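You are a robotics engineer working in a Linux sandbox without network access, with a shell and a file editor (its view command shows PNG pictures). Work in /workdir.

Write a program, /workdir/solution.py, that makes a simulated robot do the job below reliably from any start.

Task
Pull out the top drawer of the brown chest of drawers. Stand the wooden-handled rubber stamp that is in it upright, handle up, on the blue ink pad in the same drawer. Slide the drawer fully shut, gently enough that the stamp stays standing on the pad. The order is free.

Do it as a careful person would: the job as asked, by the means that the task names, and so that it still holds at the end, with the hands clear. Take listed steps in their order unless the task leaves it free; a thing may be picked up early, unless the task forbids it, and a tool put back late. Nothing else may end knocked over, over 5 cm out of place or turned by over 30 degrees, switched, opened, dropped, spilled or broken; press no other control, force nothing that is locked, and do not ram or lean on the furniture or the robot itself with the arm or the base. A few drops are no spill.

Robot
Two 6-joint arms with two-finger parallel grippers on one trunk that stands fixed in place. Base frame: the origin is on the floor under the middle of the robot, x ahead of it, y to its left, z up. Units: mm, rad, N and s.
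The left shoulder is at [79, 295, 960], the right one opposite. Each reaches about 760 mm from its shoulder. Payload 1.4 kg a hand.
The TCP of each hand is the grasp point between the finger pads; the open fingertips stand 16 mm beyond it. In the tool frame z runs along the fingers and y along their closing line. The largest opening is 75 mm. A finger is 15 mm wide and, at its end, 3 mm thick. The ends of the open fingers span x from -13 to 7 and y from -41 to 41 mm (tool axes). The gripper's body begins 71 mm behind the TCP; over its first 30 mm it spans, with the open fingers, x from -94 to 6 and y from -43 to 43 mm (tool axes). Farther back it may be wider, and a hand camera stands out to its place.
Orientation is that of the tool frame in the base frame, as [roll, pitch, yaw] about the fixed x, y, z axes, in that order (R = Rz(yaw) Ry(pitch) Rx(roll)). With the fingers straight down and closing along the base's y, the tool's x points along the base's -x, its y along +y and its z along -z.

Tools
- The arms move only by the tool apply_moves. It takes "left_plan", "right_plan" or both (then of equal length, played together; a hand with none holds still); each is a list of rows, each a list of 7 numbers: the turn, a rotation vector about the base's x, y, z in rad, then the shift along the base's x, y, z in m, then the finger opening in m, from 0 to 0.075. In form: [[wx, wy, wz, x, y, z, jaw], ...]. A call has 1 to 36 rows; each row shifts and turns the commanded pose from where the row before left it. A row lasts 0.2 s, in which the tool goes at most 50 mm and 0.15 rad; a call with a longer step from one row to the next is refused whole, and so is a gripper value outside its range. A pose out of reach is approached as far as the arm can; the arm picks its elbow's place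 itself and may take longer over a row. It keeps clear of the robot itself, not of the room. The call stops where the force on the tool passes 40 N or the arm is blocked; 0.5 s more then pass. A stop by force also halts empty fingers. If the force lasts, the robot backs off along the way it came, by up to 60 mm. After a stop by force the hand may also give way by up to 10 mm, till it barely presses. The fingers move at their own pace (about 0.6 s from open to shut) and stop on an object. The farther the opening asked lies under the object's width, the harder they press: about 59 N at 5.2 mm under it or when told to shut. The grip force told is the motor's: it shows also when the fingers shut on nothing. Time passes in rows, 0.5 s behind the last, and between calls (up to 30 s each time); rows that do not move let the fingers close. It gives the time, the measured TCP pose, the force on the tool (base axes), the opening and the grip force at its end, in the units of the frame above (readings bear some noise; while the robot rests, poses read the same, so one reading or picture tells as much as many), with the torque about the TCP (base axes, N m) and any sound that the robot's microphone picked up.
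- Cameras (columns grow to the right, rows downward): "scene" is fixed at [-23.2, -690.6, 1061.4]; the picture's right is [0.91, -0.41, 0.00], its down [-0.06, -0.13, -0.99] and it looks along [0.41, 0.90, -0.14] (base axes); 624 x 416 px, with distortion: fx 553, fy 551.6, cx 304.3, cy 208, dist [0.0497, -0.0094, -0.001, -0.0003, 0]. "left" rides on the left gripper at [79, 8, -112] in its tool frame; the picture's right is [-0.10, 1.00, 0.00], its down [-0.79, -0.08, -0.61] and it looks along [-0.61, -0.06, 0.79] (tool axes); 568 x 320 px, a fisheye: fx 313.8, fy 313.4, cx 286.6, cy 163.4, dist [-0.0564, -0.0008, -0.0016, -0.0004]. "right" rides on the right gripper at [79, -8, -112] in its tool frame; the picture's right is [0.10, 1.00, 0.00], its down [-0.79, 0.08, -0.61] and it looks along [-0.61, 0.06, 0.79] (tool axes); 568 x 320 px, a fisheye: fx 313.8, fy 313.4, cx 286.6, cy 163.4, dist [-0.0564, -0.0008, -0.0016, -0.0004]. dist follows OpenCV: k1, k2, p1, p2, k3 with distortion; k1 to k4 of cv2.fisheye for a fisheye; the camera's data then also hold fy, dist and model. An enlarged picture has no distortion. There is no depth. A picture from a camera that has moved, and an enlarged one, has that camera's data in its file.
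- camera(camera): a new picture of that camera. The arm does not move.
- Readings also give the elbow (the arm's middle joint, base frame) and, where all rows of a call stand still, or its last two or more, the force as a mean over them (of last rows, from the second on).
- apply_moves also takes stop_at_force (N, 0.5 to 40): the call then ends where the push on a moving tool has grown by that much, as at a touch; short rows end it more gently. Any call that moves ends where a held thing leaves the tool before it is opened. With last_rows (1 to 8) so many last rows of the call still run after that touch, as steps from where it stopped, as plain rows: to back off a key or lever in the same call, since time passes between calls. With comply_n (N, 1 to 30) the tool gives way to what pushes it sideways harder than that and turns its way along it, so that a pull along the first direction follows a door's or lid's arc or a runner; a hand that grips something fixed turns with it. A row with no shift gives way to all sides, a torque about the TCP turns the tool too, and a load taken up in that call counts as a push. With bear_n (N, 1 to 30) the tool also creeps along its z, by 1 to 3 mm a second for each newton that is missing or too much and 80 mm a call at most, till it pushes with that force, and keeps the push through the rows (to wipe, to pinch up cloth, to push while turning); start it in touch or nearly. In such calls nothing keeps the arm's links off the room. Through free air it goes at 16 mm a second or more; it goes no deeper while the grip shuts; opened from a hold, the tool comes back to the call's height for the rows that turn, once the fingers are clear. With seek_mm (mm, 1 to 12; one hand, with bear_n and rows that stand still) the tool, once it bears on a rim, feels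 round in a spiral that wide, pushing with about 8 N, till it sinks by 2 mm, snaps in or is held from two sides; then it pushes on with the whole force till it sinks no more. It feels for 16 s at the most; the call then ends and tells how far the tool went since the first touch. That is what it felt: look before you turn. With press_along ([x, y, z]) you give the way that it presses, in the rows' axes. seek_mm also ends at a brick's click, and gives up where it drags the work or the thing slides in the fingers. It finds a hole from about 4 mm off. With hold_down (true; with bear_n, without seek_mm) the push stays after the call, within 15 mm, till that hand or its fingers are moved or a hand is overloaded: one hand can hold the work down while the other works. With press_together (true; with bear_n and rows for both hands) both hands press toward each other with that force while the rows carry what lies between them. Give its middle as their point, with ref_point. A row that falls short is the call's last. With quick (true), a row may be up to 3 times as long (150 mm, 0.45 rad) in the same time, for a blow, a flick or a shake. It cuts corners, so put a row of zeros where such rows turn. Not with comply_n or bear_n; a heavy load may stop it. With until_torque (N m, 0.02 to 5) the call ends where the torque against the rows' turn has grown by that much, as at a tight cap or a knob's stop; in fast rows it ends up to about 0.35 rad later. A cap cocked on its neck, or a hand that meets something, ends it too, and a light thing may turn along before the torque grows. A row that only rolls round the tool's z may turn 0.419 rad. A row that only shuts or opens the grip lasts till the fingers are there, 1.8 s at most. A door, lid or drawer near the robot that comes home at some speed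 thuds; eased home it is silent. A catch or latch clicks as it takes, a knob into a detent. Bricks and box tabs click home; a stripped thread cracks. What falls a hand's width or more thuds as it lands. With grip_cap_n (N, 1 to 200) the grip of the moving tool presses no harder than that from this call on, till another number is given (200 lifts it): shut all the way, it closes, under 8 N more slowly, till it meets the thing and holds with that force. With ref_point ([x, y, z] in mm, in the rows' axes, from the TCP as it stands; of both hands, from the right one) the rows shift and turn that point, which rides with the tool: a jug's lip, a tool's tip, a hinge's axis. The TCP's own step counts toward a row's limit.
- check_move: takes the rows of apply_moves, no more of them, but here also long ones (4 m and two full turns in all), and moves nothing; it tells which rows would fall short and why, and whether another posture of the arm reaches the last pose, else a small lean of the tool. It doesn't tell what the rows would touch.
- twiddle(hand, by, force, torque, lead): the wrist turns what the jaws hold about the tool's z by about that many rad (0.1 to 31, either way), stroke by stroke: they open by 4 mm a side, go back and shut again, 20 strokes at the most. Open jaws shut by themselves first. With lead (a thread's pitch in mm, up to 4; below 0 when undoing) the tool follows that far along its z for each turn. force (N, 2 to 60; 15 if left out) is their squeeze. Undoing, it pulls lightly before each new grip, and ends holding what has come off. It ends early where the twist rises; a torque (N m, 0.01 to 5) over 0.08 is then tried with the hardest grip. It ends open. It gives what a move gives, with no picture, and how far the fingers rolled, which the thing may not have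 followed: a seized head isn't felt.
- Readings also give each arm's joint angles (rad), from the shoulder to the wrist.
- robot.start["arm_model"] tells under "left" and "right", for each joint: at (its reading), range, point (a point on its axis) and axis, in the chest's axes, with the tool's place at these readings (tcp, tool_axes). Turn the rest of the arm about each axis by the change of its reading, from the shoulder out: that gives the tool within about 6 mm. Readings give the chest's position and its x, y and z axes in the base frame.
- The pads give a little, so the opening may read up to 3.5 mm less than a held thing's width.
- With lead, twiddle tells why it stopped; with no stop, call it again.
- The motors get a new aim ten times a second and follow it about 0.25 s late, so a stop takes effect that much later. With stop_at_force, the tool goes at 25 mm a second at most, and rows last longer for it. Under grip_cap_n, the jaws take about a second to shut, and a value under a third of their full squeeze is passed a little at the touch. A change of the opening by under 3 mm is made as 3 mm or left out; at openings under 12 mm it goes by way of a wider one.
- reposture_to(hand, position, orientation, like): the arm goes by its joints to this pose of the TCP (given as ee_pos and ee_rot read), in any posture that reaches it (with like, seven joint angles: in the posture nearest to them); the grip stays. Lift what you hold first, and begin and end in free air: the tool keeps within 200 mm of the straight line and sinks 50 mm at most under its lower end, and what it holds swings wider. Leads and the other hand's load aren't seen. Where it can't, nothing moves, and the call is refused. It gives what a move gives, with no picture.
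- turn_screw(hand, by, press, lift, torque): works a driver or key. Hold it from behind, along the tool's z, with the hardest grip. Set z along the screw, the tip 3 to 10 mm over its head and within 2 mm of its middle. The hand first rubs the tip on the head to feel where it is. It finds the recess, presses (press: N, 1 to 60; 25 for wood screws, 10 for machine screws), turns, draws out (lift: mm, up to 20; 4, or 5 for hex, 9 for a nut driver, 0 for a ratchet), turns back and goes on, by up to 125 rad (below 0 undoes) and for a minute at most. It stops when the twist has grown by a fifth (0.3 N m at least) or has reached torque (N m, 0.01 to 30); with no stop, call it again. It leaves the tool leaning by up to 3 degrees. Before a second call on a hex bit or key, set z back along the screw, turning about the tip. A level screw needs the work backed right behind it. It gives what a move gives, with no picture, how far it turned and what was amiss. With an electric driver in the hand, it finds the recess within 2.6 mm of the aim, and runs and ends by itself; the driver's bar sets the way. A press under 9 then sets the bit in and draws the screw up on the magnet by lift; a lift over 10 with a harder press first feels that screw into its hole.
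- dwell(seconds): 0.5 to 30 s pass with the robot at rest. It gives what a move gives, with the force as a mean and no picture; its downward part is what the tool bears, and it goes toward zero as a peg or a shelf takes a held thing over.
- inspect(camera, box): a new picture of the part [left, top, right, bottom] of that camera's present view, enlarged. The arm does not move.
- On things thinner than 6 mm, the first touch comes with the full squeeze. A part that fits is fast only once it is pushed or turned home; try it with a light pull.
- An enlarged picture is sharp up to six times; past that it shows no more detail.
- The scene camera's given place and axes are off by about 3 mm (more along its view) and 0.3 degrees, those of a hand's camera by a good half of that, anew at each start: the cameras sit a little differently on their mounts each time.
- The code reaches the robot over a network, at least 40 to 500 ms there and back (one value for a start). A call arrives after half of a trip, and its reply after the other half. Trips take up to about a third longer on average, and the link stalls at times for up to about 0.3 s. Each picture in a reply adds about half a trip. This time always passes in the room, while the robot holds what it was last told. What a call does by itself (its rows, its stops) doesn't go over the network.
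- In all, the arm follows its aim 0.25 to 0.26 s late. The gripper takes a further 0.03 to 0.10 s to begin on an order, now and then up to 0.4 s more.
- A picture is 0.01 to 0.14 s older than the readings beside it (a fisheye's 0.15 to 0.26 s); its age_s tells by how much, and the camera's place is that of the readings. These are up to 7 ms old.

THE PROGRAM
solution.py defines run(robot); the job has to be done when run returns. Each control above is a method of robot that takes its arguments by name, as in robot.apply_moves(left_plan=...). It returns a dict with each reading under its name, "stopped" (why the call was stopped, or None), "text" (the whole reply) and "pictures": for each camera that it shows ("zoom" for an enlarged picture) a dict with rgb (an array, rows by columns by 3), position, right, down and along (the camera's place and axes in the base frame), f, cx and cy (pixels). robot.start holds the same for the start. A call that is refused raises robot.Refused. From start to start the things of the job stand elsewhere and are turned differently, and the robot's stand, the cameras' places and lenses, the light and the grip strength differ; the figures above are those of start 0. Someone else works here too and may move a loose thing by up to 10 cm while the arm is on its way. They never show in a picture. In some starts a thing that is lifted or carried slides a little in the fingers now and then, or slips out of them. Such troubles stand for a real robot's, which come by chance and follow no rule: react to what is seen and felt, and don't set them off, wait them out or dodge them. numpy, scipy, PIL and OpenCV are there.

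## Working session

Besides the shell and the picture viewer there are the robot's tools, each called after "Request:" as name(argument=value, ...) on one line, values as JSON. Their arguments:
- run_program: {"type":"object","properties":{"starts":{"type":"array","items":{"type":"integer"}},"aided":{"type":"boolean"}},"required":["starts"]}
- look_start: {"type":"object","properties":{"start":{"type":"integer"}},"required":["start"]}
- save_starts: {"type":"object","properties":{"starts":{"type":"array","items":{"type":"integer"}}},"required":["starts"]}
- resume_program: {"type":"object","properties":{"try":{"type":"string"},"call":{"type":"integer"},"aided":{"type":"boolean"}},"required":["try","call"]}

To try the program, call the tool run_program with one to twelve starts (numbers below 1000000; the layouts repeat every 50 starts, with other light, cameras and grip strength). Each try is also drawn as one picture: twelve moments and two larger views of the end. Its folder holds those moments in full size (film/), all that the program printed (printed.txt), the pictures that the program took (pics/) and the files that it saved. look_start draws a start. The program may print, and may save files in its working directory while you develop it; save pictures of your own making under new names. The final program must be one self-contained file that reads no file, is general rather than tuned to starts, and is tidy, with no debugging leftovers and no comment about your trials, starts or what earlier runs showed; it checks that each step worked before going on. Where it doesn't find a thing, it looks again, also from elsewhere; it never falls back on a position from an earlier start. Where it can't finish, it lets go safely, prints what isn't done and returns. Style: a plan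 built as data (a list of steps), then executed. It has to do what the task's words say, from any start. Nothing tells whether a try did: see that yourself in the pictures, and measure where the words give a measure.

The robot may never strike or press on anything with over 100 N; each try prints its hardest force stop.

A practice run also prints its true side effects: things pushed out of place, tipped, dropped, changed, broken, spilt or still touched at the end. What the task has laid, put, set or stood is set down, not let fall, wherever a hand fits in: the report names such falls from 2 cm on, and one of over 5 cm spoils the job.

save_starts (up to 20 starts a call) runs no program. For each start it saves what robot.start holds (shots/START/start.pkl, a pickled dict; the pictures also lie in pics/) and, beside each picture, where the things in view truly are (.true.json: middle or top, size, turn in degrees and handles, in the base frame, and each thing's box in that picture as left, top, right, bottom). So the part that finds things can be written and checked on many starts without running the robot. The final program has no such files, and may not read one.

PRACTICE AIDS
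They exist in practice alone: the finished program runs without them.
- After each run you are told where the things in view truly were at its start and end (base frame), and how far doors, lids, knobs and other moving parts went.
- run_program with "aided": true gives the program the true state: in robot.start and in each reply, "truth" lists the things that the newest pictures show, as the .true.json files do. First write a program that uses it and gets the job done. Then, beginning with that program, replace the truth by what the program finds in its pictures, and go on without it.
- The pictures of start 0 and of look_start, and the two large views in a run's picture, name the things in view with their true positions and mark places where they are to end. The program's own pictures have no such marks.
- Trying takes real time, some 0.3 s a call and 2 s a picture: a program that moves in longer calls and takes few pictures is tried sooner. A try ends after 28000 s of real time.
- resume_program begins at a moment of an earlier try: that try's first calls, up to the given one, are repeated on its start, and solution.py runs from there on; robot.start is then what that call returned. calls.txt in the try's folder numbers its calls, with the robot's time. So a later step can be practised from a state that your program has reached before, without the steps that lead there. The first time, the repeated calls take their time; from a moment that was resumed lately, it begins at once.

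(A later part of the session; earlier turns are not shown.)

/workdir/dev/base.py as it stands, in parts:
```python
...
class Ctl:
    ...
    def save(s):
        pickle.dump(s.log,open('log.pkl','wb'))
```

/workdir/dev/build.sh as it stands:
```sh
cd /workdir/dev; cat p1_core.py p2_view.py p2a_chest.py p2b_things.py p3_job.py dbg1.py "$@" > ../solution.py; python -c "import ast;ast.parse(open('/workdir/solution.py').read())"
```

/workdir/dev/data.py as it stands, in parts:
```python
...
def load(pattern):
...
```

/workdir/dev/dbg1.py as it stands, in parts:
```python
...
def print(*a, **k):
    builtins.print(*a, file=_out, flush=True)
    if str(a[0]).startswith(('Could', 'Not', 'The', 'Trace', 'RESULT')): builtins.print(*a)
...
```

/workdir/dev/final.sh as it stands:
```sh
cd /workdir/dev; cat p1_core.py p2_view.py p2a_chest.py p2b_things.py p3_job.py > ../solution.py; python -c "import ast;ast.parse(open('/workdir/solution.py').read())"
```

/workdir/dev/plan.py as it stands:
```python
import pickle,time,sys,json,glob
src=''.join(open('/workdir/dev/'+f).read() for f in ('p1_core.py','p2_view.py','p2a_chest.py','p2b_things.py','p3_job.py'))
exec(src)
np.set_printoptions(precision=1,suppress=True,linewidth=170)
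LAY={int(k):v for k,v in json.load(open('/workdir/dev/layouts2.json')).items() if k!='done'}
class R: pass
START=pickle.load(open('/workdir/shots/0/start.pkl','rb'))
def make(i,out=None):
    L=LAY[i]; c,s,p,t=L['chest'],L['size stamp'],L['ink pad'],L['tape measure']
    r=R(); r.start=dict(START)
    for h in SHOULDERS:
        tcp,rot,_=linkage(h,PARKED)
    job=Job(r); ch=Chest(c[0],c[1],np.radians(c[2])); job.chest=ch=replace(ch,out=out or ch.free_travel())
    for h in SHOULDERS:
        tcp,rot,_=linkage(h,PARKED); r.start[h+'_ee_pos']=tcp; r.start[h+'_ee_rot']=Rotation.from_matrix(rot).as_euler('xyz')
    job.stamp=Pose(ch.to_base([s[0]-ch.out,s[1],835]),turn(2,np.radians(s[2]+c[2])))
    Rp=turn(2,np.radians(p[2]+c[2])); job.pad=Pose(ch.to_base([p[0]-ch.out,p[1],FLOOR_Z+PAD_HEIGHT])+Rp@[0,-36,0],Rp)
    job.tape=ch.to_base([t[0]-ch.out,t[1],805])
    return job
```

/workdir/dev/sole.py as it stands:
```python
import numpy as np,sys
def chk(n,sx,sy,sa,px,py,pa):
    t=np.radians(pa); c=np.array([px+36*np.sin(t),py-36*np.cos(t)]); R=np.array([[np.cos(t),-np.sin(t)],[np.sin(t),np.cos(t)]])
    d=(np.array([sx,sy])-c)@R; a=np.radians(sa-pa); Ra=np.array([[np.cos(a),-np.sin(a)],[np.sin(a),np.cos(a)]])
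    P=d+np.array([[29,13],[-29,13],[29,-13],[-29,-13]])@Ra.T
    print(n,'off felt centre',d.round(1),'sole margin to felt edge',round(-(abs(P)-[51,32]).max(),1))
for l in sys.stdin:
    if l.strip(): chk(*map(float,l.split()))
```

Request:
run_program(starts=[44899,90291,38612,82505,71287,30336,99218,44154])

```text
start 44899: the program ran to its end; ended at 260 s after 112 calls; force stops 0; side effects: none; picture: runs/044_start44899/film.png
truly, at the start (base frame, mm): top chest drawer middle [755.0, -50.0, 810.0], slid to 0.0 (shut 0.0, open 343.0); heel strap middle [650.0, 230.0, 1015.0], turned to 0.0 degrees (shut 0.0, open 150.0); heel strap middle [650.0, 140.0, 1015.0], turned to 0.0 degrees (shut 0.0, open 150.0); right finished sandal middle [700.0, 229.0, 991.0], turned 0.0 degrees; left finished sandal middle [700.0, 141.0, 991.0], turned 0.0 degrees; index card middle [720.0, -130.0, 951.0], turned -90.0 degrees; marker pen middle [680.0, -320.0, 959.0], turned -80.0 degrees
truly, at the end (base frame, mm): top chest drawer middle [755.0, -50.0, 810.0], slid to -0.0 (shut 0.0, open 343.0); size stamp middle [752.0, 57.0, 822.0], turned 79.0 degrees; ink pad middle [731.0, 63.0, 777.0], turned 80.0 degrees; heel strap middle [650.0, 230.0, 1015.0], turned to 0.0 degrees (shut 0.0, open 150.0)
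truly, parts that move: top chest drawer slides from 0 (shut) to 343 (open) mm: 0 at the start, 0 to 343 on the way, -0 at the end; heel strap turns from 0 (shut) to 150 (open) degrees: 0 at the start, 0 to 0 on the way, 0 at the end; heel strap turns from 0 (shut) to 150 (open) degrees: 0 at the start, 0 to 0 on the way, 0 at the end; heel strap turns from 0 (shut) to 150 (open) degrees: 0 at the start, 0 to 0 on the way, 0 at the end; second chest drawer slides from 0 (shut) to 343 (open) mm: 0 at the start, 0 to 0 on the way, 0 at the end
The stamp stands on the ink pad and the drawer is shut.

start 90291: the program ran to its end; ended at 309 s after 129 calls; force stops 1, the hardest at 40 N; side effects: none; picture: runs/044_start90291/film.png
truly, at the start (base frame, mm): top chest drawer middle [805.0, -50.0, 810.0], slid to 0.0 (shut 0.0, open 343.0); heel strap middle [700.0, 140.0, 1015.0], turned to 0.0 degrees (shut 0.0, open 150.0); heel strap middle [700.0, 230.0, 1015.0], turned to 0.0 degrees (shut 0.0, open 150.0)
truly, at the end (base frame, mm): top chest drawer middle [805.0, -50.0, 810.0], slid to -0.0 (shut 0.0, open 343.0)
truly, parts that move: top chest drawer slides from 0 (shut) to 343 (open) mm: 0 at the start, 0 to 343 on the way, -0 at the end; heel strap turns from 0 (shut) to 150 (open) degrees: 0 at the start, 0 to 0 on the way, 0 at the end; heel strap turns from 0 (shut) to 150 (open) degrees: 0 at the start, 0 to 0 on the way, 0 at the end; second chest drawer slides from 0 (shut) to 343 (open) mm: 0 at the start, 0 to 0 on the way, 0 at the end; heel strap turns from 0 (shut) to 150 (open) degrees: 0 at the start, 0 to 0 on the way, 0 at the end; kitchen scale tare button slides from 0 (shut) to 2 (open) mm: -0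 at the start, -0 to -0 on the way, -0 at the end
Could not slide the drawer shut: the left arm was stopped (stopped in row 4 (left hand): the force on the tool passed its limit at 40 N (the readings are from after the stop); the commanded pose is now the measured one).
The stamp stands on the ink pad and the drawer is shut.

start 38612: the program ran to its end; ended at 271 s after 99 calls; force stops 0; side effects: none; picture: runs/044_start38612/film.png
truly, at the start (base frame, mm): top chest drawer middle [805.0, 0.0, 810.0], slid to 0.0 (shut 0.0, open 343.0); heel strap middle [700.0, 280.0, 1015.0], turned to 0.0 degrees (shut 0.0, open 150.0); heel strap middle [700.0, 190.0, 1015.0], turned to 0.0 degrees (shut 0.0, open 150.0); right finished sandal middle [751.0, 279.0, 991.0], turned 0.0 degrees; left finished sandal middle [751.0, 191.0, 991.0], turned 0.0 degrees
truly, at the end (base frame, mm): top chest drawer middle [805.0, 0.0, 810.0], slid to -0.0 (shut 0.0, open 343.0); size stamp middle [790.0, 176.0, 822.0], turned -180.0 degrees; ink pad middle [786.0, 211.0, 777.0], turned 1.0 degrees
truly, parts that move: top chest drawer slides from 0 (shut) to 343 (open) mm: 0 at the start, 0 to 343 on the way, -0 at the end; heel strap turns from 0 (shut) to 150 (open) degrees: 0 at the start, 0 to 0 on the way, 0 at the end; heel strap turns from 0 (shut) to 150 (open) degrees: 0 at the start, 0 to 0 on the way, 0 at the end; second chest drawer slides from 0 (shut) to 343 (open) mm: 0 at the start, 0 to 0 on the way, 0 at the end; heel strap turns from 0 (shut) to 150 (open) degrees: 0 at the start, 0 to 0 on the way, 0 at the end
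The stamp stands on the ink pad and the drawer is shut.

start 82505: the program ran to its end; ended at 123 s after 43 calls; force stops 0; side effects: none; picture: runs/044_start82505/film.png
truly, at the start (base frame, mm): top chest drawer middle [710.0, -215.0, 810.0], slid to 0.0 (shut 0.0, open 343.0); marker pen middle [467.0, -354.0, 959.0], turned -125.0 degrees; index card middle [629.0, -247.0, 951.0], turned -135.0 degrees; kitchen scale tare button middle [494.0, -473.0, 969.0], slid to -0.0 (shut 0.0, open 2.0); kitchen scale middle [594.0, -495.0, 959.0], turned -135.0 degrees
truly, at the end (base frame, mm): top chest drawer middle [551.0, -56.0, 810.0], slid to 226.0 (shut 0.0, open 343.0); size stamp middle [624.0, -242.0, 808.0], turned -125.0 degrees; ink pad middle [709.0, -48.0, 777.0], turned 98.0 degrees; marker pen middle [467.0, -354.0, 959.0], turned -125.0 degrees; kitchen scale tare button middle [494.0, -473.0, 969.0], slid to -0.0 (shut 0.0, open 2.0); tape measure middle [493.0, -352.0, 803.0], turned -115.0 degrees; bundle of vamps middle [223.0, -676.0, 964.0], turned -45.0 degrees; index card middle [629.0, -247.0, 951.0], turned -135.0 degrees; kitchen scale middle [594.0, -495.0, 959.0], turned -135.0 degrees
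truly, parts that move: top chest drawer slides from 0 (shut) to 343 (open) mm: 0 at the start, 0 to 226 on the way, 226 at the end; kitchen scale tare button slides from 0 (shut) to 2 (open) mm: -0 at the start, -0 to -0 on the way, -0 at the end; heel strap turns from 0 (shut) to 150 (open) degrees: 0 at the start, 0 to 0 on the way, 0 at the end; heel strap turns from 0 (shut) to 150 (open) degrees: 0 at the start, 0 to 0 on the way, 0 at the end; second chest drawer slides from 0 (shut) to 343 (open) mm: 0 at the start, 0 to 0 on the way, 0 at the end; heel strap turns from 0 (shut) to 150 (open) degrees: 0 at the start, 0 to 0 on the way, 0 at the end
Could not find the stamp and the ink pad: no hand can look there.
Could not find the stamp and the ink pad: no hand can look there.
Could not pick up the stamp: no hand can take the stamp to the pad.
Could not find the stamp and the ink pad: no hand can look there.
Not done: find the stamp and the ink pad; pick up the stamp; stand the stamp on the pad; see that the stamp stands on the pad; get its sole within the felt; slide the drawer shut; take the hands clear

start 71287: the program ran to its end; ended at 340 s after 150 calls; force stops 0; side effects: none; picture: runs/044_start71287/film.png
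truly, at the start (base frame, mm): top chest drawer middle [855.0, -50.0, 810.0], slid to 0.0 (shut 0.0, open 343.0); heel strap middle [750.0, 230.0, 1015.0], turned to 0.0 degrees (shut 0.0, open 150.0); heel strap middle [750.0, 140.0, 1015.0], turned to 0.0 degrees (shut 0.0, open 150.0)
truly, at the end (base frame, mm): top chest drawer middle [855.0, -50.0, 810.0], slid to -0.0 (shut 0.0, open 343.0); size stamp middle [971.0, 171.0, 822.0], turned 56.0 degrees; ink pad middle [995.0, 146.0, 777.0], turned -133.0 degrees
truly, parts that move: top chest drawer slides from 0 (shut) to 343 (open) mm: 0 at the start, 0 to 343 on the way, -0 at the end; heel strap turns from 0 (shut) to 150 (open) degrees: 0 at the start, 0 to 0 on the way, 0 at the end; heel strap turns from 0 (shut) to 150 (open) degrees: 0 at the start, 0 to 0 on the way, 0 at the end; second chest drawer slides from 0 (shut) to 343 (open) mm: 0 at the start, 0 to 0 on the way, 0 at the end; heel strap turns from 0 (shut) to 150 (open) degrees: 0 at the start, 0 to 0 on the way, 0 at the end; kitchen scale tare button slides from 0 (shut) to 2 (open) mm: -0 at the start, -0 to -0 on the way, -0 at the end
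The stamp stands on the ink pad and the drawer is shut.

start 30336: the program ran to its end; ended at 282 s after 107 calls; force stops 0; side effects: none; picture: runs/044_start30336/film.png
truly, at the start (base frame, mm): top chest drawer middle [755.0, -50.0, 810.0], slid to 0.0 (shut 0.0, open 343.0); heel strap middle [650.0, 230.0, 1015.0], turned to 0.0 degrees (shut 0.0, open 150.0); heel strap middle [650.0, 140.0, 1015.0], turned to 0.0 degrees (shut 0.0, open 150.0); right finished sandal middle [700.0, 229.0, 991.0], turned 0.0 degrees; left finished sandal middle [700.0, 141.0, 991.0], turned 0.0 degrees; index card middle [720.0, -130.0, 951.0], turned -90.0 degrees; marker pen middle [680.0, -320.0, 959.0], turned -80.0 degrees
truly, at the end (base frame, mm): top chest drawer middle [755.0, -50.0, 810.0], slid to -0.0 (shut 0.0, open 343.0); size stamp middle [780.0, 217.0, 822.0], turned -127.0 degrees; ink pad middle [809.0, 194.0, 777.0], turned -126.0 degrees; heel strap middle [650.0, 230.0, 1015.0], turned to 0.0 degrees (shut 0.0, open 150.0)
truly, parts that move: top chest drawer slides from 0 (shut) to 343 (open) mm: 0 at the start, 0 to 343 on the way, -0 at the end; heel strap turns from 0 (shut) to 150 (open) degrees: 0 at the start, 0 to 0 on the way, 0 at the end; heel strap turns from 0 (shut) to 150 (open) degrees: 0 at the start, 0 to 0 on the way, 0 at the end; heel strap turns from 0 (shut) to 150 (open) degrees: 0 at the start, 0 to 0 on the way, 0 at the end; second chest drawer slides from 0 (shut) to 343 (open) mm: 0 at the start, 0 to 0 on the way, 0 at the end
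The stamp stands on the ink pad and the drawer is shut.

start 99218: the program ran to its end; ended at 317 s after 97 calls; force stops 0; side effects: none; picture: runs/044_start99218/film.png
truly, at the start (base frame, mm): top chest drawer middle [710.0, -215.0, 810.0], slid to 0.0 (shut 0.0, open 343.0); marker pen middle [467.0, -353.0, 959.0], turned -125.0 degrees; index card middle [629.0, -247.0, 951.0], turned -135.0 degrees
truly, at the end (base frame, mm): top chest drawer middle [547.0, -52.0, 810.0], slid to 231.1 (shut 0.0, open 343.0); size stamp middle [556.0, -179.0, 808.0], turned 109.0 degrees; ink pad middle [714.0, -74.0, 777.0], turned -2.0 degrees; marker pen middle [467.0, -353.0, 959.0], turned -125.0 degrees; tape measure middle [376.0, -234.0, 803.0], turned -115.0 degrees; kitchen scale tare button middle [494.0, -473.0, 969.0], slid to -0.0 (shut 0.0, open 2.0); bundle of vamps middle [223.0, -676.0, 964.0], turned -45.0 degrees; index card middle [629.0, -247.0, 951.0], turned -135.0 degrees; kitchen scale middle [594.0, -495.0, 959.0], turned -135.0 degrees
truly, parts that move: top chest drawer slides from 0 (shut) to 343 (open) mm: 0 at the start, 0 to 231.1 on the way, 231.1 at the end; kitchen scale tare button slides from 0 (shut) to 2 (open) mm: -0 at the start, -0 to -0 on the way, -0 at the end; heel strap turns from 0 (shut) to 150 (open) degrees: 0 at the start, 0 to 0 on the way, 0 at the end; heel strap turns from 0 (shut) to 150 (open) degrees: 0 at the start, 0 to 0 on the way, 0 at the end; second chest drawer slides from 0 (shut) to 343 (open) mm: 0 at the start, 0 to 0 on the way, 0 at the end; heel strap turns from 0 (shut) to 150 (open) degrees: 0 at the start, 0 to 0 on the way, 0 at the end
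Could not pick up the stamp: no hand can take the stamp to the pad.
Could not pick up the stamp: no hand can take the stamp to the pad.
Could not pick up the stamp: no hand can take the stamp to the pad.
Could not pick up the stamp: no hand can take the stamp to the pad.
Could not pick up the stamp: no hand can take the stamp to the pad.
Could not pick up the stamp: no hand can take the stamp to the pad.
Not done: find the stamp and the ink pad; pick up the stamp; stand the stamp on the pad; see that the stamp stands on the pad; get its sole within the felt; slide the drawer shut; take the hands clear

start 44154: the program ran to its end; ended at 216 s after 90 calls; force stops 0; side effects: none; picture: runs/044_start44154/film.png
truly, at the start (base frame, mm): top chest drawer middle [710.0, -710.0, 810.0], slid to 0.0 (shut 0.0, open 343.0); marker pen middle [467.0, -849.0, 959.0], turned -125.0 degrees
truly, at the end (base frame, mm): top chest drawer middle [710.0, -710.0, 810.0], slid to -0.0 (shut 0.0, open 343.0)
truly, parts that move: top chest drawer slides from 0 (shut) to 343 (open) mm: 0 at the start, 0 to 343 on the way, -0 at the end; heel strap turns from 0 (shut) to 150 (open) degrees: 0 at the start, 0 to 0 on the way, 0 at the end; heel strap turns from 0 (shut) to 150 (open) degrees: 0 at the start, 0 to 0 on the way, 0 at the end; second chest drawer slides from 0 (shut) to 343 (open) mm: 0 at the start, 0 to 0 on the way, 0 at the end; heel strap turns from 0 (shut) to 150 (open) degrees: 0 at the start, 0 to 0 on the way, 0 at the end
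The stamp stands on the ink pad and the drawer is shut.
```

View /workdir/runs/044_start99218/film.png

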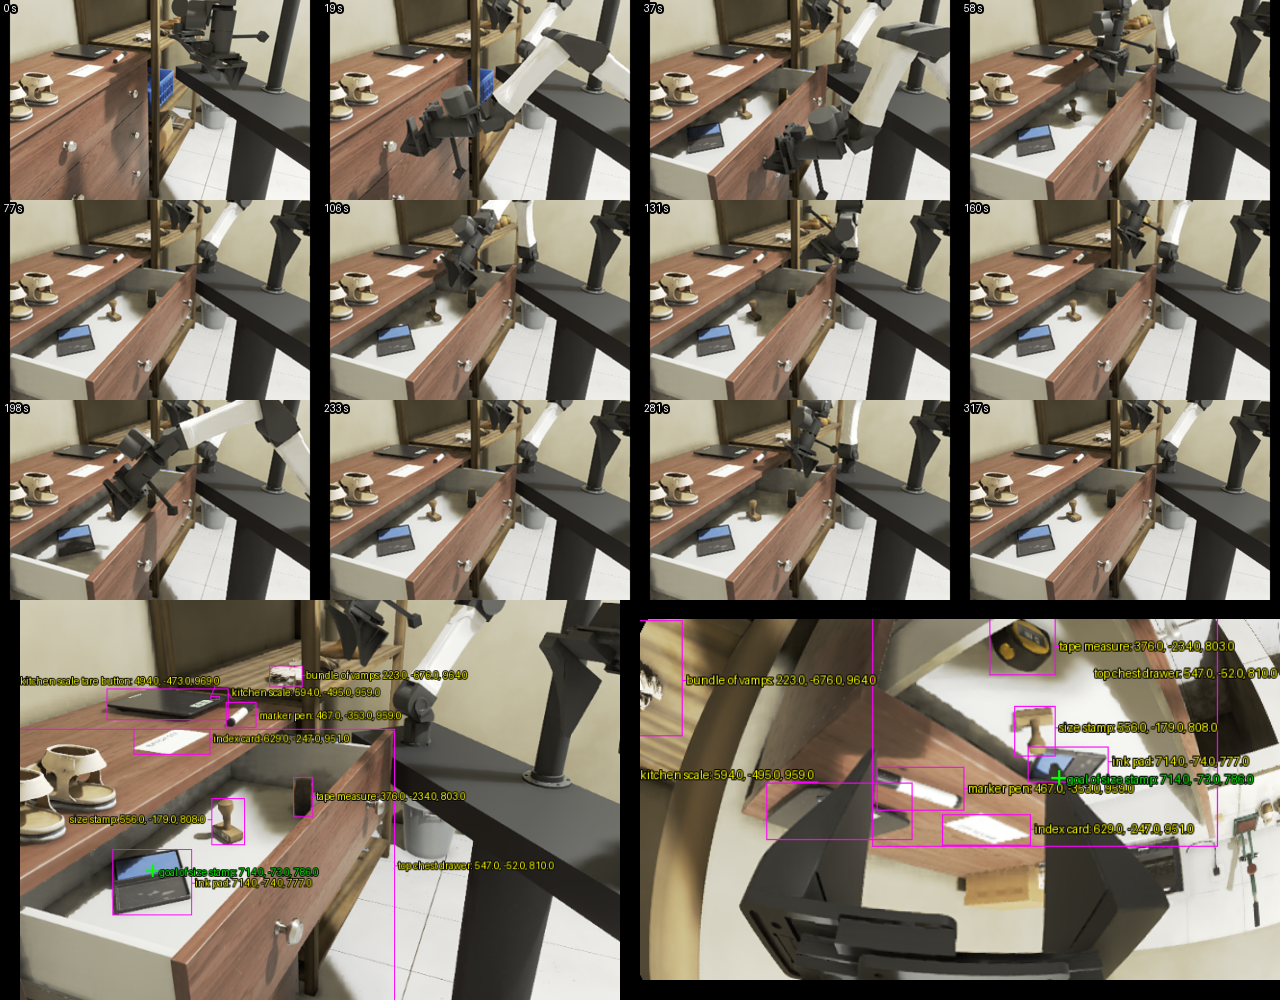

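```bash
cd /workdir/dev && ls ../runs/044_start90291/pics | grep png | tail -6; ls ../runs/044_start44154/pics | grep png | tail -3; tail -32 ../runs/044_start90291/calls.txt | tr '\n' ';'; printf "44899 752 57 79 731 63 80\n38612 790 176 -180 786 211 1\n71287 971 171 56 995 146 -133\n30336 780 217 -127 809 194 -126\n" | python sole.py; ls t*.py | wc -l; grep -l "make(5\|(5,18\|(5, 18\|18,5" t*.py
```

```text
082_right.png
086_right.png
103_right.png
146_scene.png
147_left.png
148_right.png
065_right.png
068_right.png
085_right.png
98 240.1 s apply_moves;99 243.1 s apply_moves;100 245.5 s apply_moves;101 247.9 s apply_moves;102 249.8 s apply_moves;103 252.0 s apply_moves;104 254.0 s apply_moves;105 255.8 s apply_moves;106 257.4 s apply_moves;107 259.0 s apply_moves;108 260.6 s apply_moves;109 262.4 s apply_moves;110 263.8 s apply_moves;111 264.6 s reposture_to;112 265.4 s apply_moves;113 266.4 s apply_moves;114 268.2 s apply_moves;115 269.1 s reposture_to;116 270.3 s apply_moves;117 277.5 s apply_moves;118 277.6 s camera;119 278.2 s camera;120 278.8 s camera;121 284.4 s apply_moves;122 285.4 s apply_moves;123 288.0 s apply_moves;124 294.8 s apply_moves;125 298.4 s apply_moves;126 300.4 s apply_moves;127 301.4 s apply_moves;128 303.3 s apply_moves;129 309.4 s apply_moves;44899.0 off felt centre [-2.3 14.3] sole margin to felt edge 4.2
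38612.0 off felt centre [3.4 0.9] sole margin to felt edge 17.6
71287.0 off felt centre [-1.9  1.4] sole margin to felt edge 13.2
30336.0 off felt centre [-1.6 -1. ] sole margin to felt edge 17.5
79
t67.py
t68.py
```

```bash
cd /workdir/dev && cat t67.py t68.py; python - <<'E'
from PIL import Image
a=[Image.open(f) for f in ('/workdir/runs/044_start90291/pics/103_right.png','/workdir/runs/044_start44154/pics/085_right.png')]
im=Image.new('RGB',(1136,320)); [im.paste(x,(568*i,0)) for i,x in enumerate(a)]; im.save('/workdir/dev/v.png')
E
ls ../runs/044_start90291/film
```

```text
from plan import *
j=make(5,244); j.tape=None
for name,v,z in (('stamp5',-80,835),('pad5',146,850),('pad18',70,850)):
  for u in ((110,) if name=='stamp5' else (35,55) if name=='pad5' else (62,84)):
    p=j.chest.to_base([u,v,z])
    for arm in j.arms:
      row=[]
      for L in (0,15,25,35,45,55,65,80):
        Y,T=range(-180,180,5),range(-90,91,5)
        # lean = inclination of the closing line; tilt = turn about it
        y,l,t=np.radians(list(product(Y,(-L,L),T))).T
        rots=turn(2,y)@turn(0,l)@turn(1,np.pi-t)
        tcps=p-rots@[-3,0,4]
        r=arm.ease(tcps,rots,j.obstacles_inside(),44)
        i=r.argmax(); row.append(f'{L}:{r[i]:.0f}')
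        if L==45: best=(rots[i].T@j.chest.axes).round(2).tolist()
      print(name,u,arm.hand,' '.join(row),best)
from plan import *
import plan
def table(i,out,slant,jaw):
    j=make(i,out); boxes=j.obstacles_inside(); inw=j.chest.inward
    def room(arm,stamp,g):
        tcps,rots=tool_for(stamp,g); r=np.full(len(tcps),30.)
        for shift in (0,(CARRY_Z-stamp.place[2])*(UP-slant*inw),-BACK_OFF*rots[...,2]):
            ok=r>-30; r[ok]=np.minimum(r[ok],arm.ease((tcps+shift)[ok],rots[ok],boxes,jaw))
        return r
    for sh in (10,24):
      row=[]
      for arm in j.arms:
        for L in (15,25,35):
            g=Pose(np.array([-3.,0,2]),np.swapaxes(attitudes(range(0,360,10),range(-70,71,10),(-L,0,L)),1,2))
            goal=Pose(j.pad.place+HEAD_Z*UP-sh*inw,j.pad.rot)
            r=room(arm,goal,g); r0=room(arm,j.stamp,g)
            row.append(f'{arm.hand[0]}{L}: pad {r.max():.0f} stamp {r0.max():.0f}')
      print(i,out,'slant',slant,'jaw',jaw,'shift',sh,' | '.join(row))
for i in (18,5):
    for slant,jaw in ((0,66),(0,50),(1,50)):
        table(i,245,slant,jaw)
00_0s.png
01_18s.png
02_35s.png
03_58s.png
04_76s.png
05_101s.png
06_122s.png
07_149s.png
08_180s.png
09_223s.png
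10_264s.png
11_309s.png
```

View /workdir/dev/v.png

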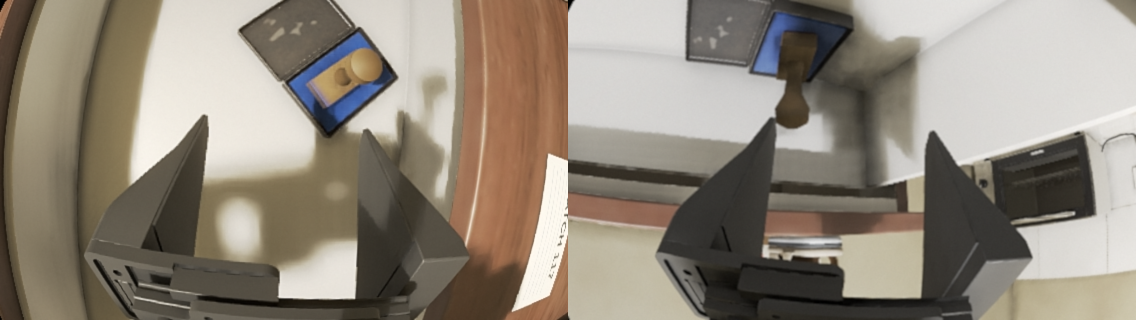

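```bash
cd /workdir/dev && python t67.py | cut -c1-170; python t68.py; python - <<'E'
import json
L=json.load(open('/workdir/dev/layouts2.json'))
for k in ('5','18','27'): print(k,L[k])
print([k for k in L if k!='done' and abs(L[k]['chest'][2])>10], len(L))
E
```

```text
stamp5 110 left 0:-39 15:-27 25:-28 35:-27 45:-27 55:-26 65:-24 80:-36 [[-0.14, 0.72, -0.68], [0.12, 0.7, 0.71], [0.98, 0.01, -0.18]]
stamp5 110 right 0:-21 15:-22 25:-22 35:-18 45:-13 55:-3 65:8 80:27 [[-0.04, -0.75, 0.66], [-0.35, -0.61, -0.71], [0.93, -0.26, -0.24]]
pad5 35 left 0:-6 15:-9 25:-10 35:-7 45:3 55:7 65:6 80:-32 [[-0.17, 0.88, 0.45], [0.66, -0.24, 0.71], [0.73, 0.42, -0.54]]
pad5 35 right 0:-13 15:-11 25:-7 35:-1 45:6 55:15 65:21 80:28 [[0.47, -0.54, -0.7], [-0.58, 0.41, -0.71], [0.67, 0.74, -0.12]]
pad5 55 left 0:-14 15:-12 25:-13 35:-12 45:-10 55:-1 65:3 80:-32 [[0.23, -0.71, -0.66], [-0.5, 0.5, -0.71], [0.84, 0.49, -0.24]]
pad5 55 right 0:-19 15:-14 25:-14 35:-11 45:-3 55:5 65:15 80:25 [[0.44, -0.56, -0.7], [-0.5, 0.5, -0.71], [0.75, 0.66, -0.06]]
pad18 62 left 0:-15 15:-14 25:-14 35:-15 45:-3 55:0 65:2 80:-29 [[0.29, -0.82, 0.5], [-0.41, -0.58, -0.71], [0.87, 0.0, -0.5]]
pad18 62 right 0:-15 15:-14 25:-3 35:-2 45:2 55:6 65:13 80:25 [[0.34, -0.66, 0.66], [-0.0, -0.71, -0.71], [0.94, 0.24, -0.24]]
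pad18 84 left 0:-24 15:-24 25:-23 35:-23 45:-18 55:-7 65:-6 80:-33 [[0.23, -0.71, -0.66], [-0.5, 0.5, -0.71], [0.84, 0.49, -0.24]]
pad18 84 right 0:-23 15:-22 25:-18 35:-16 45:-13 55:-5 65:6 80:23 [[0.35, -0.61, -0.71], [-0.35, 0.61, -0.71], [0.87, 0.5, 0.0]]
18 245 slant 0 jaw 66 shift 10 l15: pad -34 stamp -12 | l25: pad -25 stamp -11 | l35: pad -25 stamp -10 | r15: pad -32 stamp 3 | r25: pad -30 stamp 2 | r35: pad -27 stamp 1
18 245 slant 0 jaw 66 shift 24 l15: pad -18 stamp -12 | l25: pad -18 stamp -11 | l35: pad -16 stamp -10 | r15: pad -23 stamp 3 | r25: pad -20 stamp 2 | r35: pad -16 stamp 1
18 245 slant 0 jaw 50 shift 10 l15: pad -32 stamp -10 | l25: pad -24 stamp -10 | l35: pad -24 stamp -7 | r15: pad -31 stamp 5 | r25: pad -28 stamp 4 | r35: pad -24 stamp 1
18 245 slant 0 jaw 50 shift 24 l15: pad -18 stamp -10 | l25: pad -18 stamp -10 | l35: pad -18 stamp -7 | r15: pad -23 stamp 5 | r25: pad -21 stamp 4 | r35: pad -18 stamp 1
18 245 slant 1 jaw 50 shift 10 l15: pad -23 stamp -7 | l25: pad -23 stamp -8 | l35: pad -24 stamp 10 | r15: pad -23 stamp 7 | r25: pad -23 stamp 11 | r35: pad -24 stamp 14
18 245 slant 1 jaw 50 shift 24 l15: pad -18 stamp -7 | l25: pad -18 stamp -8 | l35: pad -15 stamp 10 | r15: pad -23 stamp 7 | r25: pad -20 stamp 11 | r35: pad -16 stamp 14
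5 245 slant 0 jaw 66 shift 10 l15: pad -13 stamp -inf | l25: pad -11 stamp -inf | l35: pad -12 stamp -inf | r15: pad -29 stamp -21 | r25: pad -23 stamp -23 | r35: pad -16 stamp -21
5 245 slant 0 jaw 66 shift 24 l15: pad -9 stamp -inf | l25: pad -8 stamp -inf | l35: pad -7 stamp -inf | r15: pad -15 stamp -21 | r25: pad -16 stamp -23 | r35: pad -16 stamp -21
5 245 slant 0 jaw 50 shift 10 l15: pad -14 stamp -inf | l25: pad -12 stamp -inf | l35: pad -11 stamp -inf | r15: pad -25 stamp -21 | r25: pad -23 stamp -23 | r35: pad -15 stamp -21
5 245 slant 0 jaw 50 shift 24 l15: pad -9 stamp -inf | l25: pad -8 stamp -inf | l35: pad -7 stamp -inf | r15: pad -14 stamp -21 | r25: pad -15 stamp -23 | r35: pad -12 stamp -21
5 245 slant 1 jaw 50 shift 10 l15: pad -12 stamp -inf | l25: pad -11 stamp -inf | l35: pad -10 stamp -inf | r15: pad -22 stamp -21 | r25: pad -17 stamp -23 | r35: pad -15 stamp -21
5 245 slant 1 jaw 50 shift 24 l15: pad -8 stamp -inf | l25: pad -8 stamp -inf | l35: pad -7 stamp -inf | r15: pad -14 stamp -21 | r25: pad -15 stamp -23 | r35: pad -12 stamp -21
5 {'chest': [590.0, -96.0, -45], 'size stamp': [353, -80, -80, 0], 'ink pad': [276, 117, 143, 0], 'tape measure': [338, -250, -70, 1]}
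18 {'chest': [590.0, -96.0, -45], 'size stamp': [266, -83, 154, 0], 'ink pad': [303, 103, 43, 0], 'tape measure': [177, -250, -70, 1]}
27 {'chest': [585.0, 0.0, 0], 'size stamp': [253, -131, 88, 0], 'ink pad': [252, 149, -152, 0], 'tape measure': [221, -250, -70, 1]}
['4', '5', '18'] 31
```

```bash
cd /workdir/dev && sh build.sh; grep -B22 -A3 "Could not slide" ../runs/041_start533/out.txt | cut -c1-150
```

```text
  111 t=257 l slide/move_drawer/shut_drawer n=9 at [501.9  -8.1 830. ] off [ 64.  -61.7  -0. ] F [-14.1  12.3   2. ] w 0.0  
  112 t=259 l slide/move_drawer/shut_drawer n=9 at [535.2 -40.8 830.5] off [ 97.3 -94.4   0.5] F [-13.7  12.1   1.1] w 0.0  
  113 t=261 l slide/move_drawer/shut_drawer n=9 at [568.5 -74.1 831.6] off [ 130.6 -127.7    1.6] F [-13.7  13.1   1.1] w 0.0  
  114 t=263 l slide/move_drawer/shut_drawer n=4 at [583.3 -88.5 832.5] off [ 145.4 -142.1    2.5] F [-15.2  15.2  -0.5] w 0.0  
  115 t=265 l slide/ease_home/move_drawer n=10 at [583.4 -88.8 832.8] off [ 145.5 -142.4    2.8] F [-10.9  11.2  -0.3] w 0.0  
force -18.8 24.1
  116 t=268 l slide/ease_home/move_drawer n=7 at [583.5 -89.3 833.1] off [ 145.6 -142.9    3.1] F [-13.2  13.5  -1.2] w 0.0  
force -20.6 23.7
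  117 t=270 l slide/ease_home/move_drawer n=7 at [583.7 -89.6 833.4] off [ 145.8 -143.2    3.4] F [-14.3  14.2  -0.3] w 0.0  
force -22.4 23.4
  118 t=272 l slide/ease_home/move_drawer n=7 at [585.1 -90.8 833.7] off [ 147.2 -144.4    3.7] F [-13.4  13.7  -0.8] w 0.0  
force -23.6 21.5
  119 t=273 l slide/ease_home/move_drawer n=6 at [586.2 -92.3 834. ] off [ 148.3 -145.9    4. ] F [-13.3  13.2  -2.4] w 0.0  
force -24.8 19.7
  120 t=275 l slide/ease_home/move_drawer n=6 at [587.9 -94.2 834.8] off [ 150.  -147.8    4.8] F [-13.2  13.4  -2.3] w 0.0  
force -25.7 17.1
  121 t=277 l slide/ease_home/move_drawer n=5 at [591.2 -97.7 837.6] off [ 153.3 -151.3    7.6] F [-13.4  13.7  -2.2] w 0.0  
force -25.5 12.3
  122 t=278 l slide/ease_home/move_drawer n=5 at [ 594.3 -101.2  840. ] off [ 156.4 -154.8   10. ] F [-12.7  14.1  -2.5] w 0.0  
force -25.4 7.7
  123 t=279 l slide/ease_home/move_drawer n=5 at [593.3 -98.  829.2] off [ 155.4 -151.6   -0.8] F [0.7 0.8 0.3] w 0.0 stopped in row 3 (left hand): th
  124 reposture_to command/slide/ease_home/move_drawer/shut_drawer [('top ches', -0.0, ''), ('size sta', [817.0, -261.0, 822.0], 0), ('ink pad', [855.
Could not slide the drawer shut: the left arm was stopped (stopped in row 3 (left hand): the force on the tool passed its limit at 40 N (the readings 
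  125 t=281 l relax/let_go/run n=1 at [594.6 -97.5 830.6] off [0.  0.  0.1] F [ 0.7 -0.6 -1.3] w 0.0  
  126 t=282 l grip/release/let_go n=2 at [594.6 -97.5 830.6] off [0. 0. 0.] F [ 1.7 -0.6  1.3] w 0.0  
  127 t=284 l trace/glide/release n=6 at [564.  -70.3 832.8] off [-2.9  0.4 -8.6] F [ 6.5 -6.1 -4.2] w 0.0  
```

Request:
run_program(starts=[90291], aided=true)

```text
start 90291: the program ran to its end; ended at 385 s after 166 calls; force stops 1, the hardest at 40 N; side effects: none; picture: runs/045_start90291/film.png
truly, at the start (base frame, mm): top chest drawer middle [805.0, -50.0, 810.0], slid to 0.0 (shut 0.0, open 343.0); heel strap middle [700.0, 140.0, 1015.0], turned to 0.0 degrees (shut 0.0, open 150.0); heel strap middle [700.0, 230.0, 1015.0], turned to 0.0 degrees (shut 0.0, open 150.0)
truly, at the end (base frame, mm): top chest drawer middle [805.0, -50.0, 810.0], slid to -0.0 (shut 0.0, open 343.0)
truly, parts that move: top chest drawer slides from 0 (shut) to 343 (open) mm: 0 at the start, 0 to 343 on the way, -0 at the end; heel strap turns from 0 (shut) to 150 (open) degrees: 0 at the start, 0 to 0 on the way, 0 at the end; heel strap turns from 0 (shut) to 150 (open) degrees: 0 at the start, 0 to 0 on the way, 0 at the end; second chest drawer slides from 0 (shut) to 343 (open) mm: 0 at the start, 0 to 0 on the way, 0 at the end; heel strap turns from 0 (shut) to 150 (open) degrees: 0 at the start, 0 to 0 on the way, 0 at the end; kitchen scale tare button slides from 0 (shut) to 2 (open) mm: -0 at the start, -0 to -0 on the way, -0 at the end
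RESULT [-23.7 -13.5] 1.8
Could not get its sole within the felt: the felt is not in sight.
RESULT [ 2.  -6.6] -7.8
Could not slide the drawer shut: the left arm was stopped (stopped in row 5 (left hand): the force on the tool passed its limit at 40 N (the readings are from after the stop); the commanded pose is now the measured one).
The stamp stands on the ink pad and the drawer is shut.
```

```bash
cd /workdir/dev && sed -n '/STEP slide the drawer/,$p' ../runs/045_start90291/out.txt | cut -c1-175
```

```text
STEP slide the drawer shut
hold rim right [ 41.5 -80.  892. ] [ 0.   0.3 -0.9] 185.79166666666669
  120 t=267 l trace/go/park n=17 at [ 226.7  299.7 1068.4] off [ 1.1 -0.3 -0.2] F [ 0.7 -1.5  0.1] w 75.0  
  121 t=271 r trace/go/travel n=16 at [ 335.1 -174.8  982.7] off [-1.4 -0.6 -0.5] F [-3.3 -1.6 -1.5] w 75.0  
  122 t=273 r trace/glide/straddle_rim n=10 at [ 336.  -149.3  915.5] off [-1.   0.3  0. ] F [-0.6 -1.5  2.2] w 75.0  
  123 t=275 r trace/glide/straddle_rim n=5 at [ 337.6 -139.8  891.3] off [ 0.5  1.3 -0.7] F [ 1.2 -0.6  1.8] w 75.0  
  124 t=276 r grip/take_drawer/move_drawer n=2 at [ 329.1 -140.5  887.5] off [-8.   0.6 -4.5] F [0.3 0.2 1.8] w 30.9  
  125 t=280 r slide/move_drawer/shut_drawer n=16 at [ 350.9 -138.1  888.9] off [13.8  3.  -3.1] F [-21.9  -2.   -0.3] w 30.0  
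  126 t=282 r slide/move_drawer/shut_drawer n=9 at [ 376.6 -137.6  889.3] off [39.5  3.5 -2.7] F [-18.1   1.4   0.5] w 30.0  
  127 t=285 r slide/move_drawer/shut_drawer n=9 at [ 403. -137.  889.] off [65.9  4.1 -3. ] F [-20.2   1.4  -0.9] w 30.0  
  128 t=287 r slide/move_drawer/shut_drawer n=7 at [ 427.7 -136.5  889.1] off [90.6  4.6 -2.9] F [-26.3   0.6  -0.7] w 30.1  
  129 t=289 r slide/move_drawer/shut_drawer n=6 at [ 453.3 -136.5  889. ] off [116.2   4.6  -3. ] F [-28.3   0.3  -2.1] w 30.5  
  130 t=291 r slide/move_drawer/shut_drawer n=6 at [ 481.  -136.4  889.1] off [143.9   4.7  -2.9] F [-21.2   1.9  -2.2] w 30.9  
  131 t=294 r relax/move_drawer/shut_drawer n=15 at [ 473.7 -136.6  888.9] off [136.6   4.5  -3.1] F [4.6 1.4 1.3] w 30.8  
  132 t=296 r grip/release/move_drawer n=2 at [ 478.8 -135.   889.1] off [5.1 1.6 0.2] F [3.1 0.9 2.2] w 74.8  
  133 t=298 r trace/glide/release n=9 at [ 478.4 -159.3  956.4] off [-0.6  2.9  0.6] F [-7.1 -1.2 -2.1] w 74.8  
hold face left [  9.   0. 830.] [ 1.  -0.  -0.3] 0.0
  134 t=304 r trace/go/park n=21 at [ 223.  -299.8 1068.4] off [-2.6  0.2 -0.2] F [1.6 2.  1.6] w 74.8  
  135 t=310 l trace/go/travel n=22 at [387.7 -62.4 847.5] off [ 2.4 -0.4 -0.4] F [-1.2  3.6  0.9] w 0.0  
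  136 t=313 l trace/glide/take_drawer n=9 at [449.  -65.1 831.5] off [ 1.3 -1.8  1.5] F [-2.4  2.2  1.8] w 0.0  
  137 t=316 l slide/move_drawer/shut_drawer n=12 at [491.9 -63.  834.7] off [44.2  0.3  4.7] F [-17.6   6.7   2.7] w 0.0  
  138 t=318 l slide/move_drawer/shut_drawer n=9 at [539.2 -62.9 834.6] off [91.5  0.4  4.6] F [-17.9   6.4   2.3] w 0.0  
  139 t=321 l slide/move_drawer/shut_drawer n=9 at [587.5 -62.3 834.9] off [139.8   1.    4.9] F [-19.7   6.7   1.6] w 0.0  
  140 t=323 l slide/move_drawer/shut_drawer n=6 at [626.4 -62.5 834.7] off [178.7   0.8   4.7] F [-21.7   6.2   2. ] w 0.0  
  141 t=325 l slide/ease_home/move_drawer n=8 at [628.4 -61.7 835.3] off [180.7   1.6   5.3] F [-14.8   1.1   1.3] w 0.0  
force -14.3 20.9
  142 t=327 l slide/ease_home/move_drawer n=6 at [631.  -61.8 835.2] off [183.3   1.5   5.2] F [-20.6   5.4   2. ] w 0.0  
force -15.4 18.3
  143 t=329 l slide/ease_home/move_drawer n=6 at [634.4 -61.6 835.2] off [186.7   1.7   5.2] F [-20.1   4.9   1. ] w 0.0  
force -16.2 14.9
  144 t=330 l slide/ease_home/move_drawer n=6 at [638.6 -61.5 835.4] off [190.9   1.8   5.4] F [-18.3   2.5  -0.7] w 0.0  
force -16.7 10.7
  145 t=332 l slide/ease_home/move_drawer n=5 at [643.2 -61.4 835.2] off [195.5   1.9   5.2] F [-20.7   4.6   0. ] w 0.0  
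force -17.1 6.1
  146 t=334 l slide/ease_home/move_drawer n=5 at [649.2 -61.3 835.5] off [201.5   2.    5.5] F [-20.5   3.7   0.2] w 0.0  
force -17.0 0.1
  147 t=335 l slide/ease_home/move_drawer n=5 at [656.3 -61.4 835.8] off [208.6   1.9   5.8] F [-22.1   6.    0.7] w 0.0  
force -16.4 -7.0
  148 t=337 l slide/ease_home/move_drawer n=6 at [655.7 -58.2 828.1] off [208.    5.1  -1.9] F [-0.8  0.4  1.2] w 0.0 stopped in row 5 (left hand): the force on the tool passe
  149 reposture_to reset_aim/command/slide/ease_home/move_drawer [('top ches', -0.0, ''), ('size sta', [962.0, -22.0, 822.0], 0), ('ink pad', [934.0, 8.0, 777.0], 0)]
Could not slide the drawer shut: the left arm was stopped (stopped in row 5 (left hand): the force on the tool passed its limit at 40 N (the readings are from after the stop);
  150 t=338 l relax/let_go/run n=1 at [654.6 -58.6 827.2] off [ 0.  -0.   0.1] F [ 0.5 -1.1 -0.7] w 0.0  
  151 t=339 l grip/release/let_go n=2 at [654.6 -58.6 827.2] off [-0. -0.  0.] F [ 0.  -1.2 -0.6] w 0.0  
  152 t=341 l trace/glide/release n=6 at [615.3 -57.  834.1] off [-1.2  1.7 -5.2] F [ 2.1 -1.8 -0.8] w 0.0  
  153 t=348 l trace/go/park n=26 at [ 226.1  297.8 1068.5] off [ 0.5 -2.2 -0.1] F [ 1.  -1.4  0.9] w 0.0  
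STEP slide the drawer shut
  154 camera knob_views/locate_drawer/shut_drawer/action/run [('top ches', -0.0, ''), ('size sta', [962.0, -22.0, 822.0], 0), ('ink pad', [934.0, 8.0, 777.0], 0)]
  155 camera knob_views/locate_drawer/shut_drawer/action/run [('top ches', -0.0, ''), ('size sta', [962.0, -22.0, 822.0], 0), ('ink pad', [934.0, 8.0, 777.0], 0)]
  156 camera knob_views/locate_drawer/shut_drawer/action/run [('top ches', -0.0, '')]
hold face right [  9. 120. 830.] [ 1.  -0.  -0.3] 0.0
  157 t=358 r trace/go/travel n=26 at [593.8  57.5 850.3] off [-0.6  3.8  2.4] F [-4.1 -4.9  2.4] w 0.0  
  158 t=359 r settle/come_near/take_drawer n=2 at [595.   56.6 850.6] off [0.6 2.9 2.7] F [ 2.4  4.1 -1.1] w 0.0  
  159 t=360 r settle/come_near/take_drawer n=2 at [594.2  54.6 847.5] off [-0.2  0.9 -0.4] F [ 1.9  2.4 -0.8] w 0.0  
  160 t=362 r trace/glide/take_drawer n=10 at [657.4  54.5 833.5] off [0.5 2.  3.5] F [-6.1 -5.4  2.3] w 0.0  
  161 t=369 r slide/ease_home/move_drawer n=30 at [659.7  51.2 835.2] off [ 2.8 -1.3  5.2] F [-6.5  2.   0.1] w 0.0  
force -10.0 -8.1
  162 t=372 r ease_home/move_drawer/shut_drawer n=14 at [660.4  50.2 836. ] off [ 3.5 -2.3  6. ] F [-12.9   1.6  -0.5] w 0.0  
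  163 t=374 r relax/move_drawer/shut_drawer n=7 at [658.3  53.2 834.2] off [1.4 0.7 4.2] F [ 4.3  4.3 -1.1] w 0.0  
  164 t=375 r grip/release/move_drawer n=2 at [658.   53.4 833.9] off [-0.3  0.2 -0.3] F [1.2 0.9 0. ] w 0.0  
  165 t=377 r trace/glide/release n=6 at [618.5  53.7 838.1] off [-0.8 -0.2 -6. ] F [ 4.9  5.  -2. ] w 0.0  
STATE [640.2 -67.2  -1.2   0. ] False
STEP take the hands clear
  166 t=385 r trace/go/park n=30 at [ 224.  -298.4 1072.1] off [-1.6  1.6  3.5] F [1.8 2.1 0.9] w 0.0  
STATE [640.2 -67.2  -1.2   0. ] False
The stamp stands on the ink pad and the drawer is shut.
```

```bash
cd /workdir/dev && sh final.sh && cmp ../solution.py keep/solution_044.py && echo same; python -c "
import secrets; d=[1000+secrets.randbelow(999000) for _ in range(10)]; print(d,[x%50 for x in d])"
```

```text
same
[839114, 62924, 796498, 816197, 570090, 885446, 128862, 310306, 393654, 291483] [14, 24, 48, 47, 40, 46, 12, 6, 4, 33]
```

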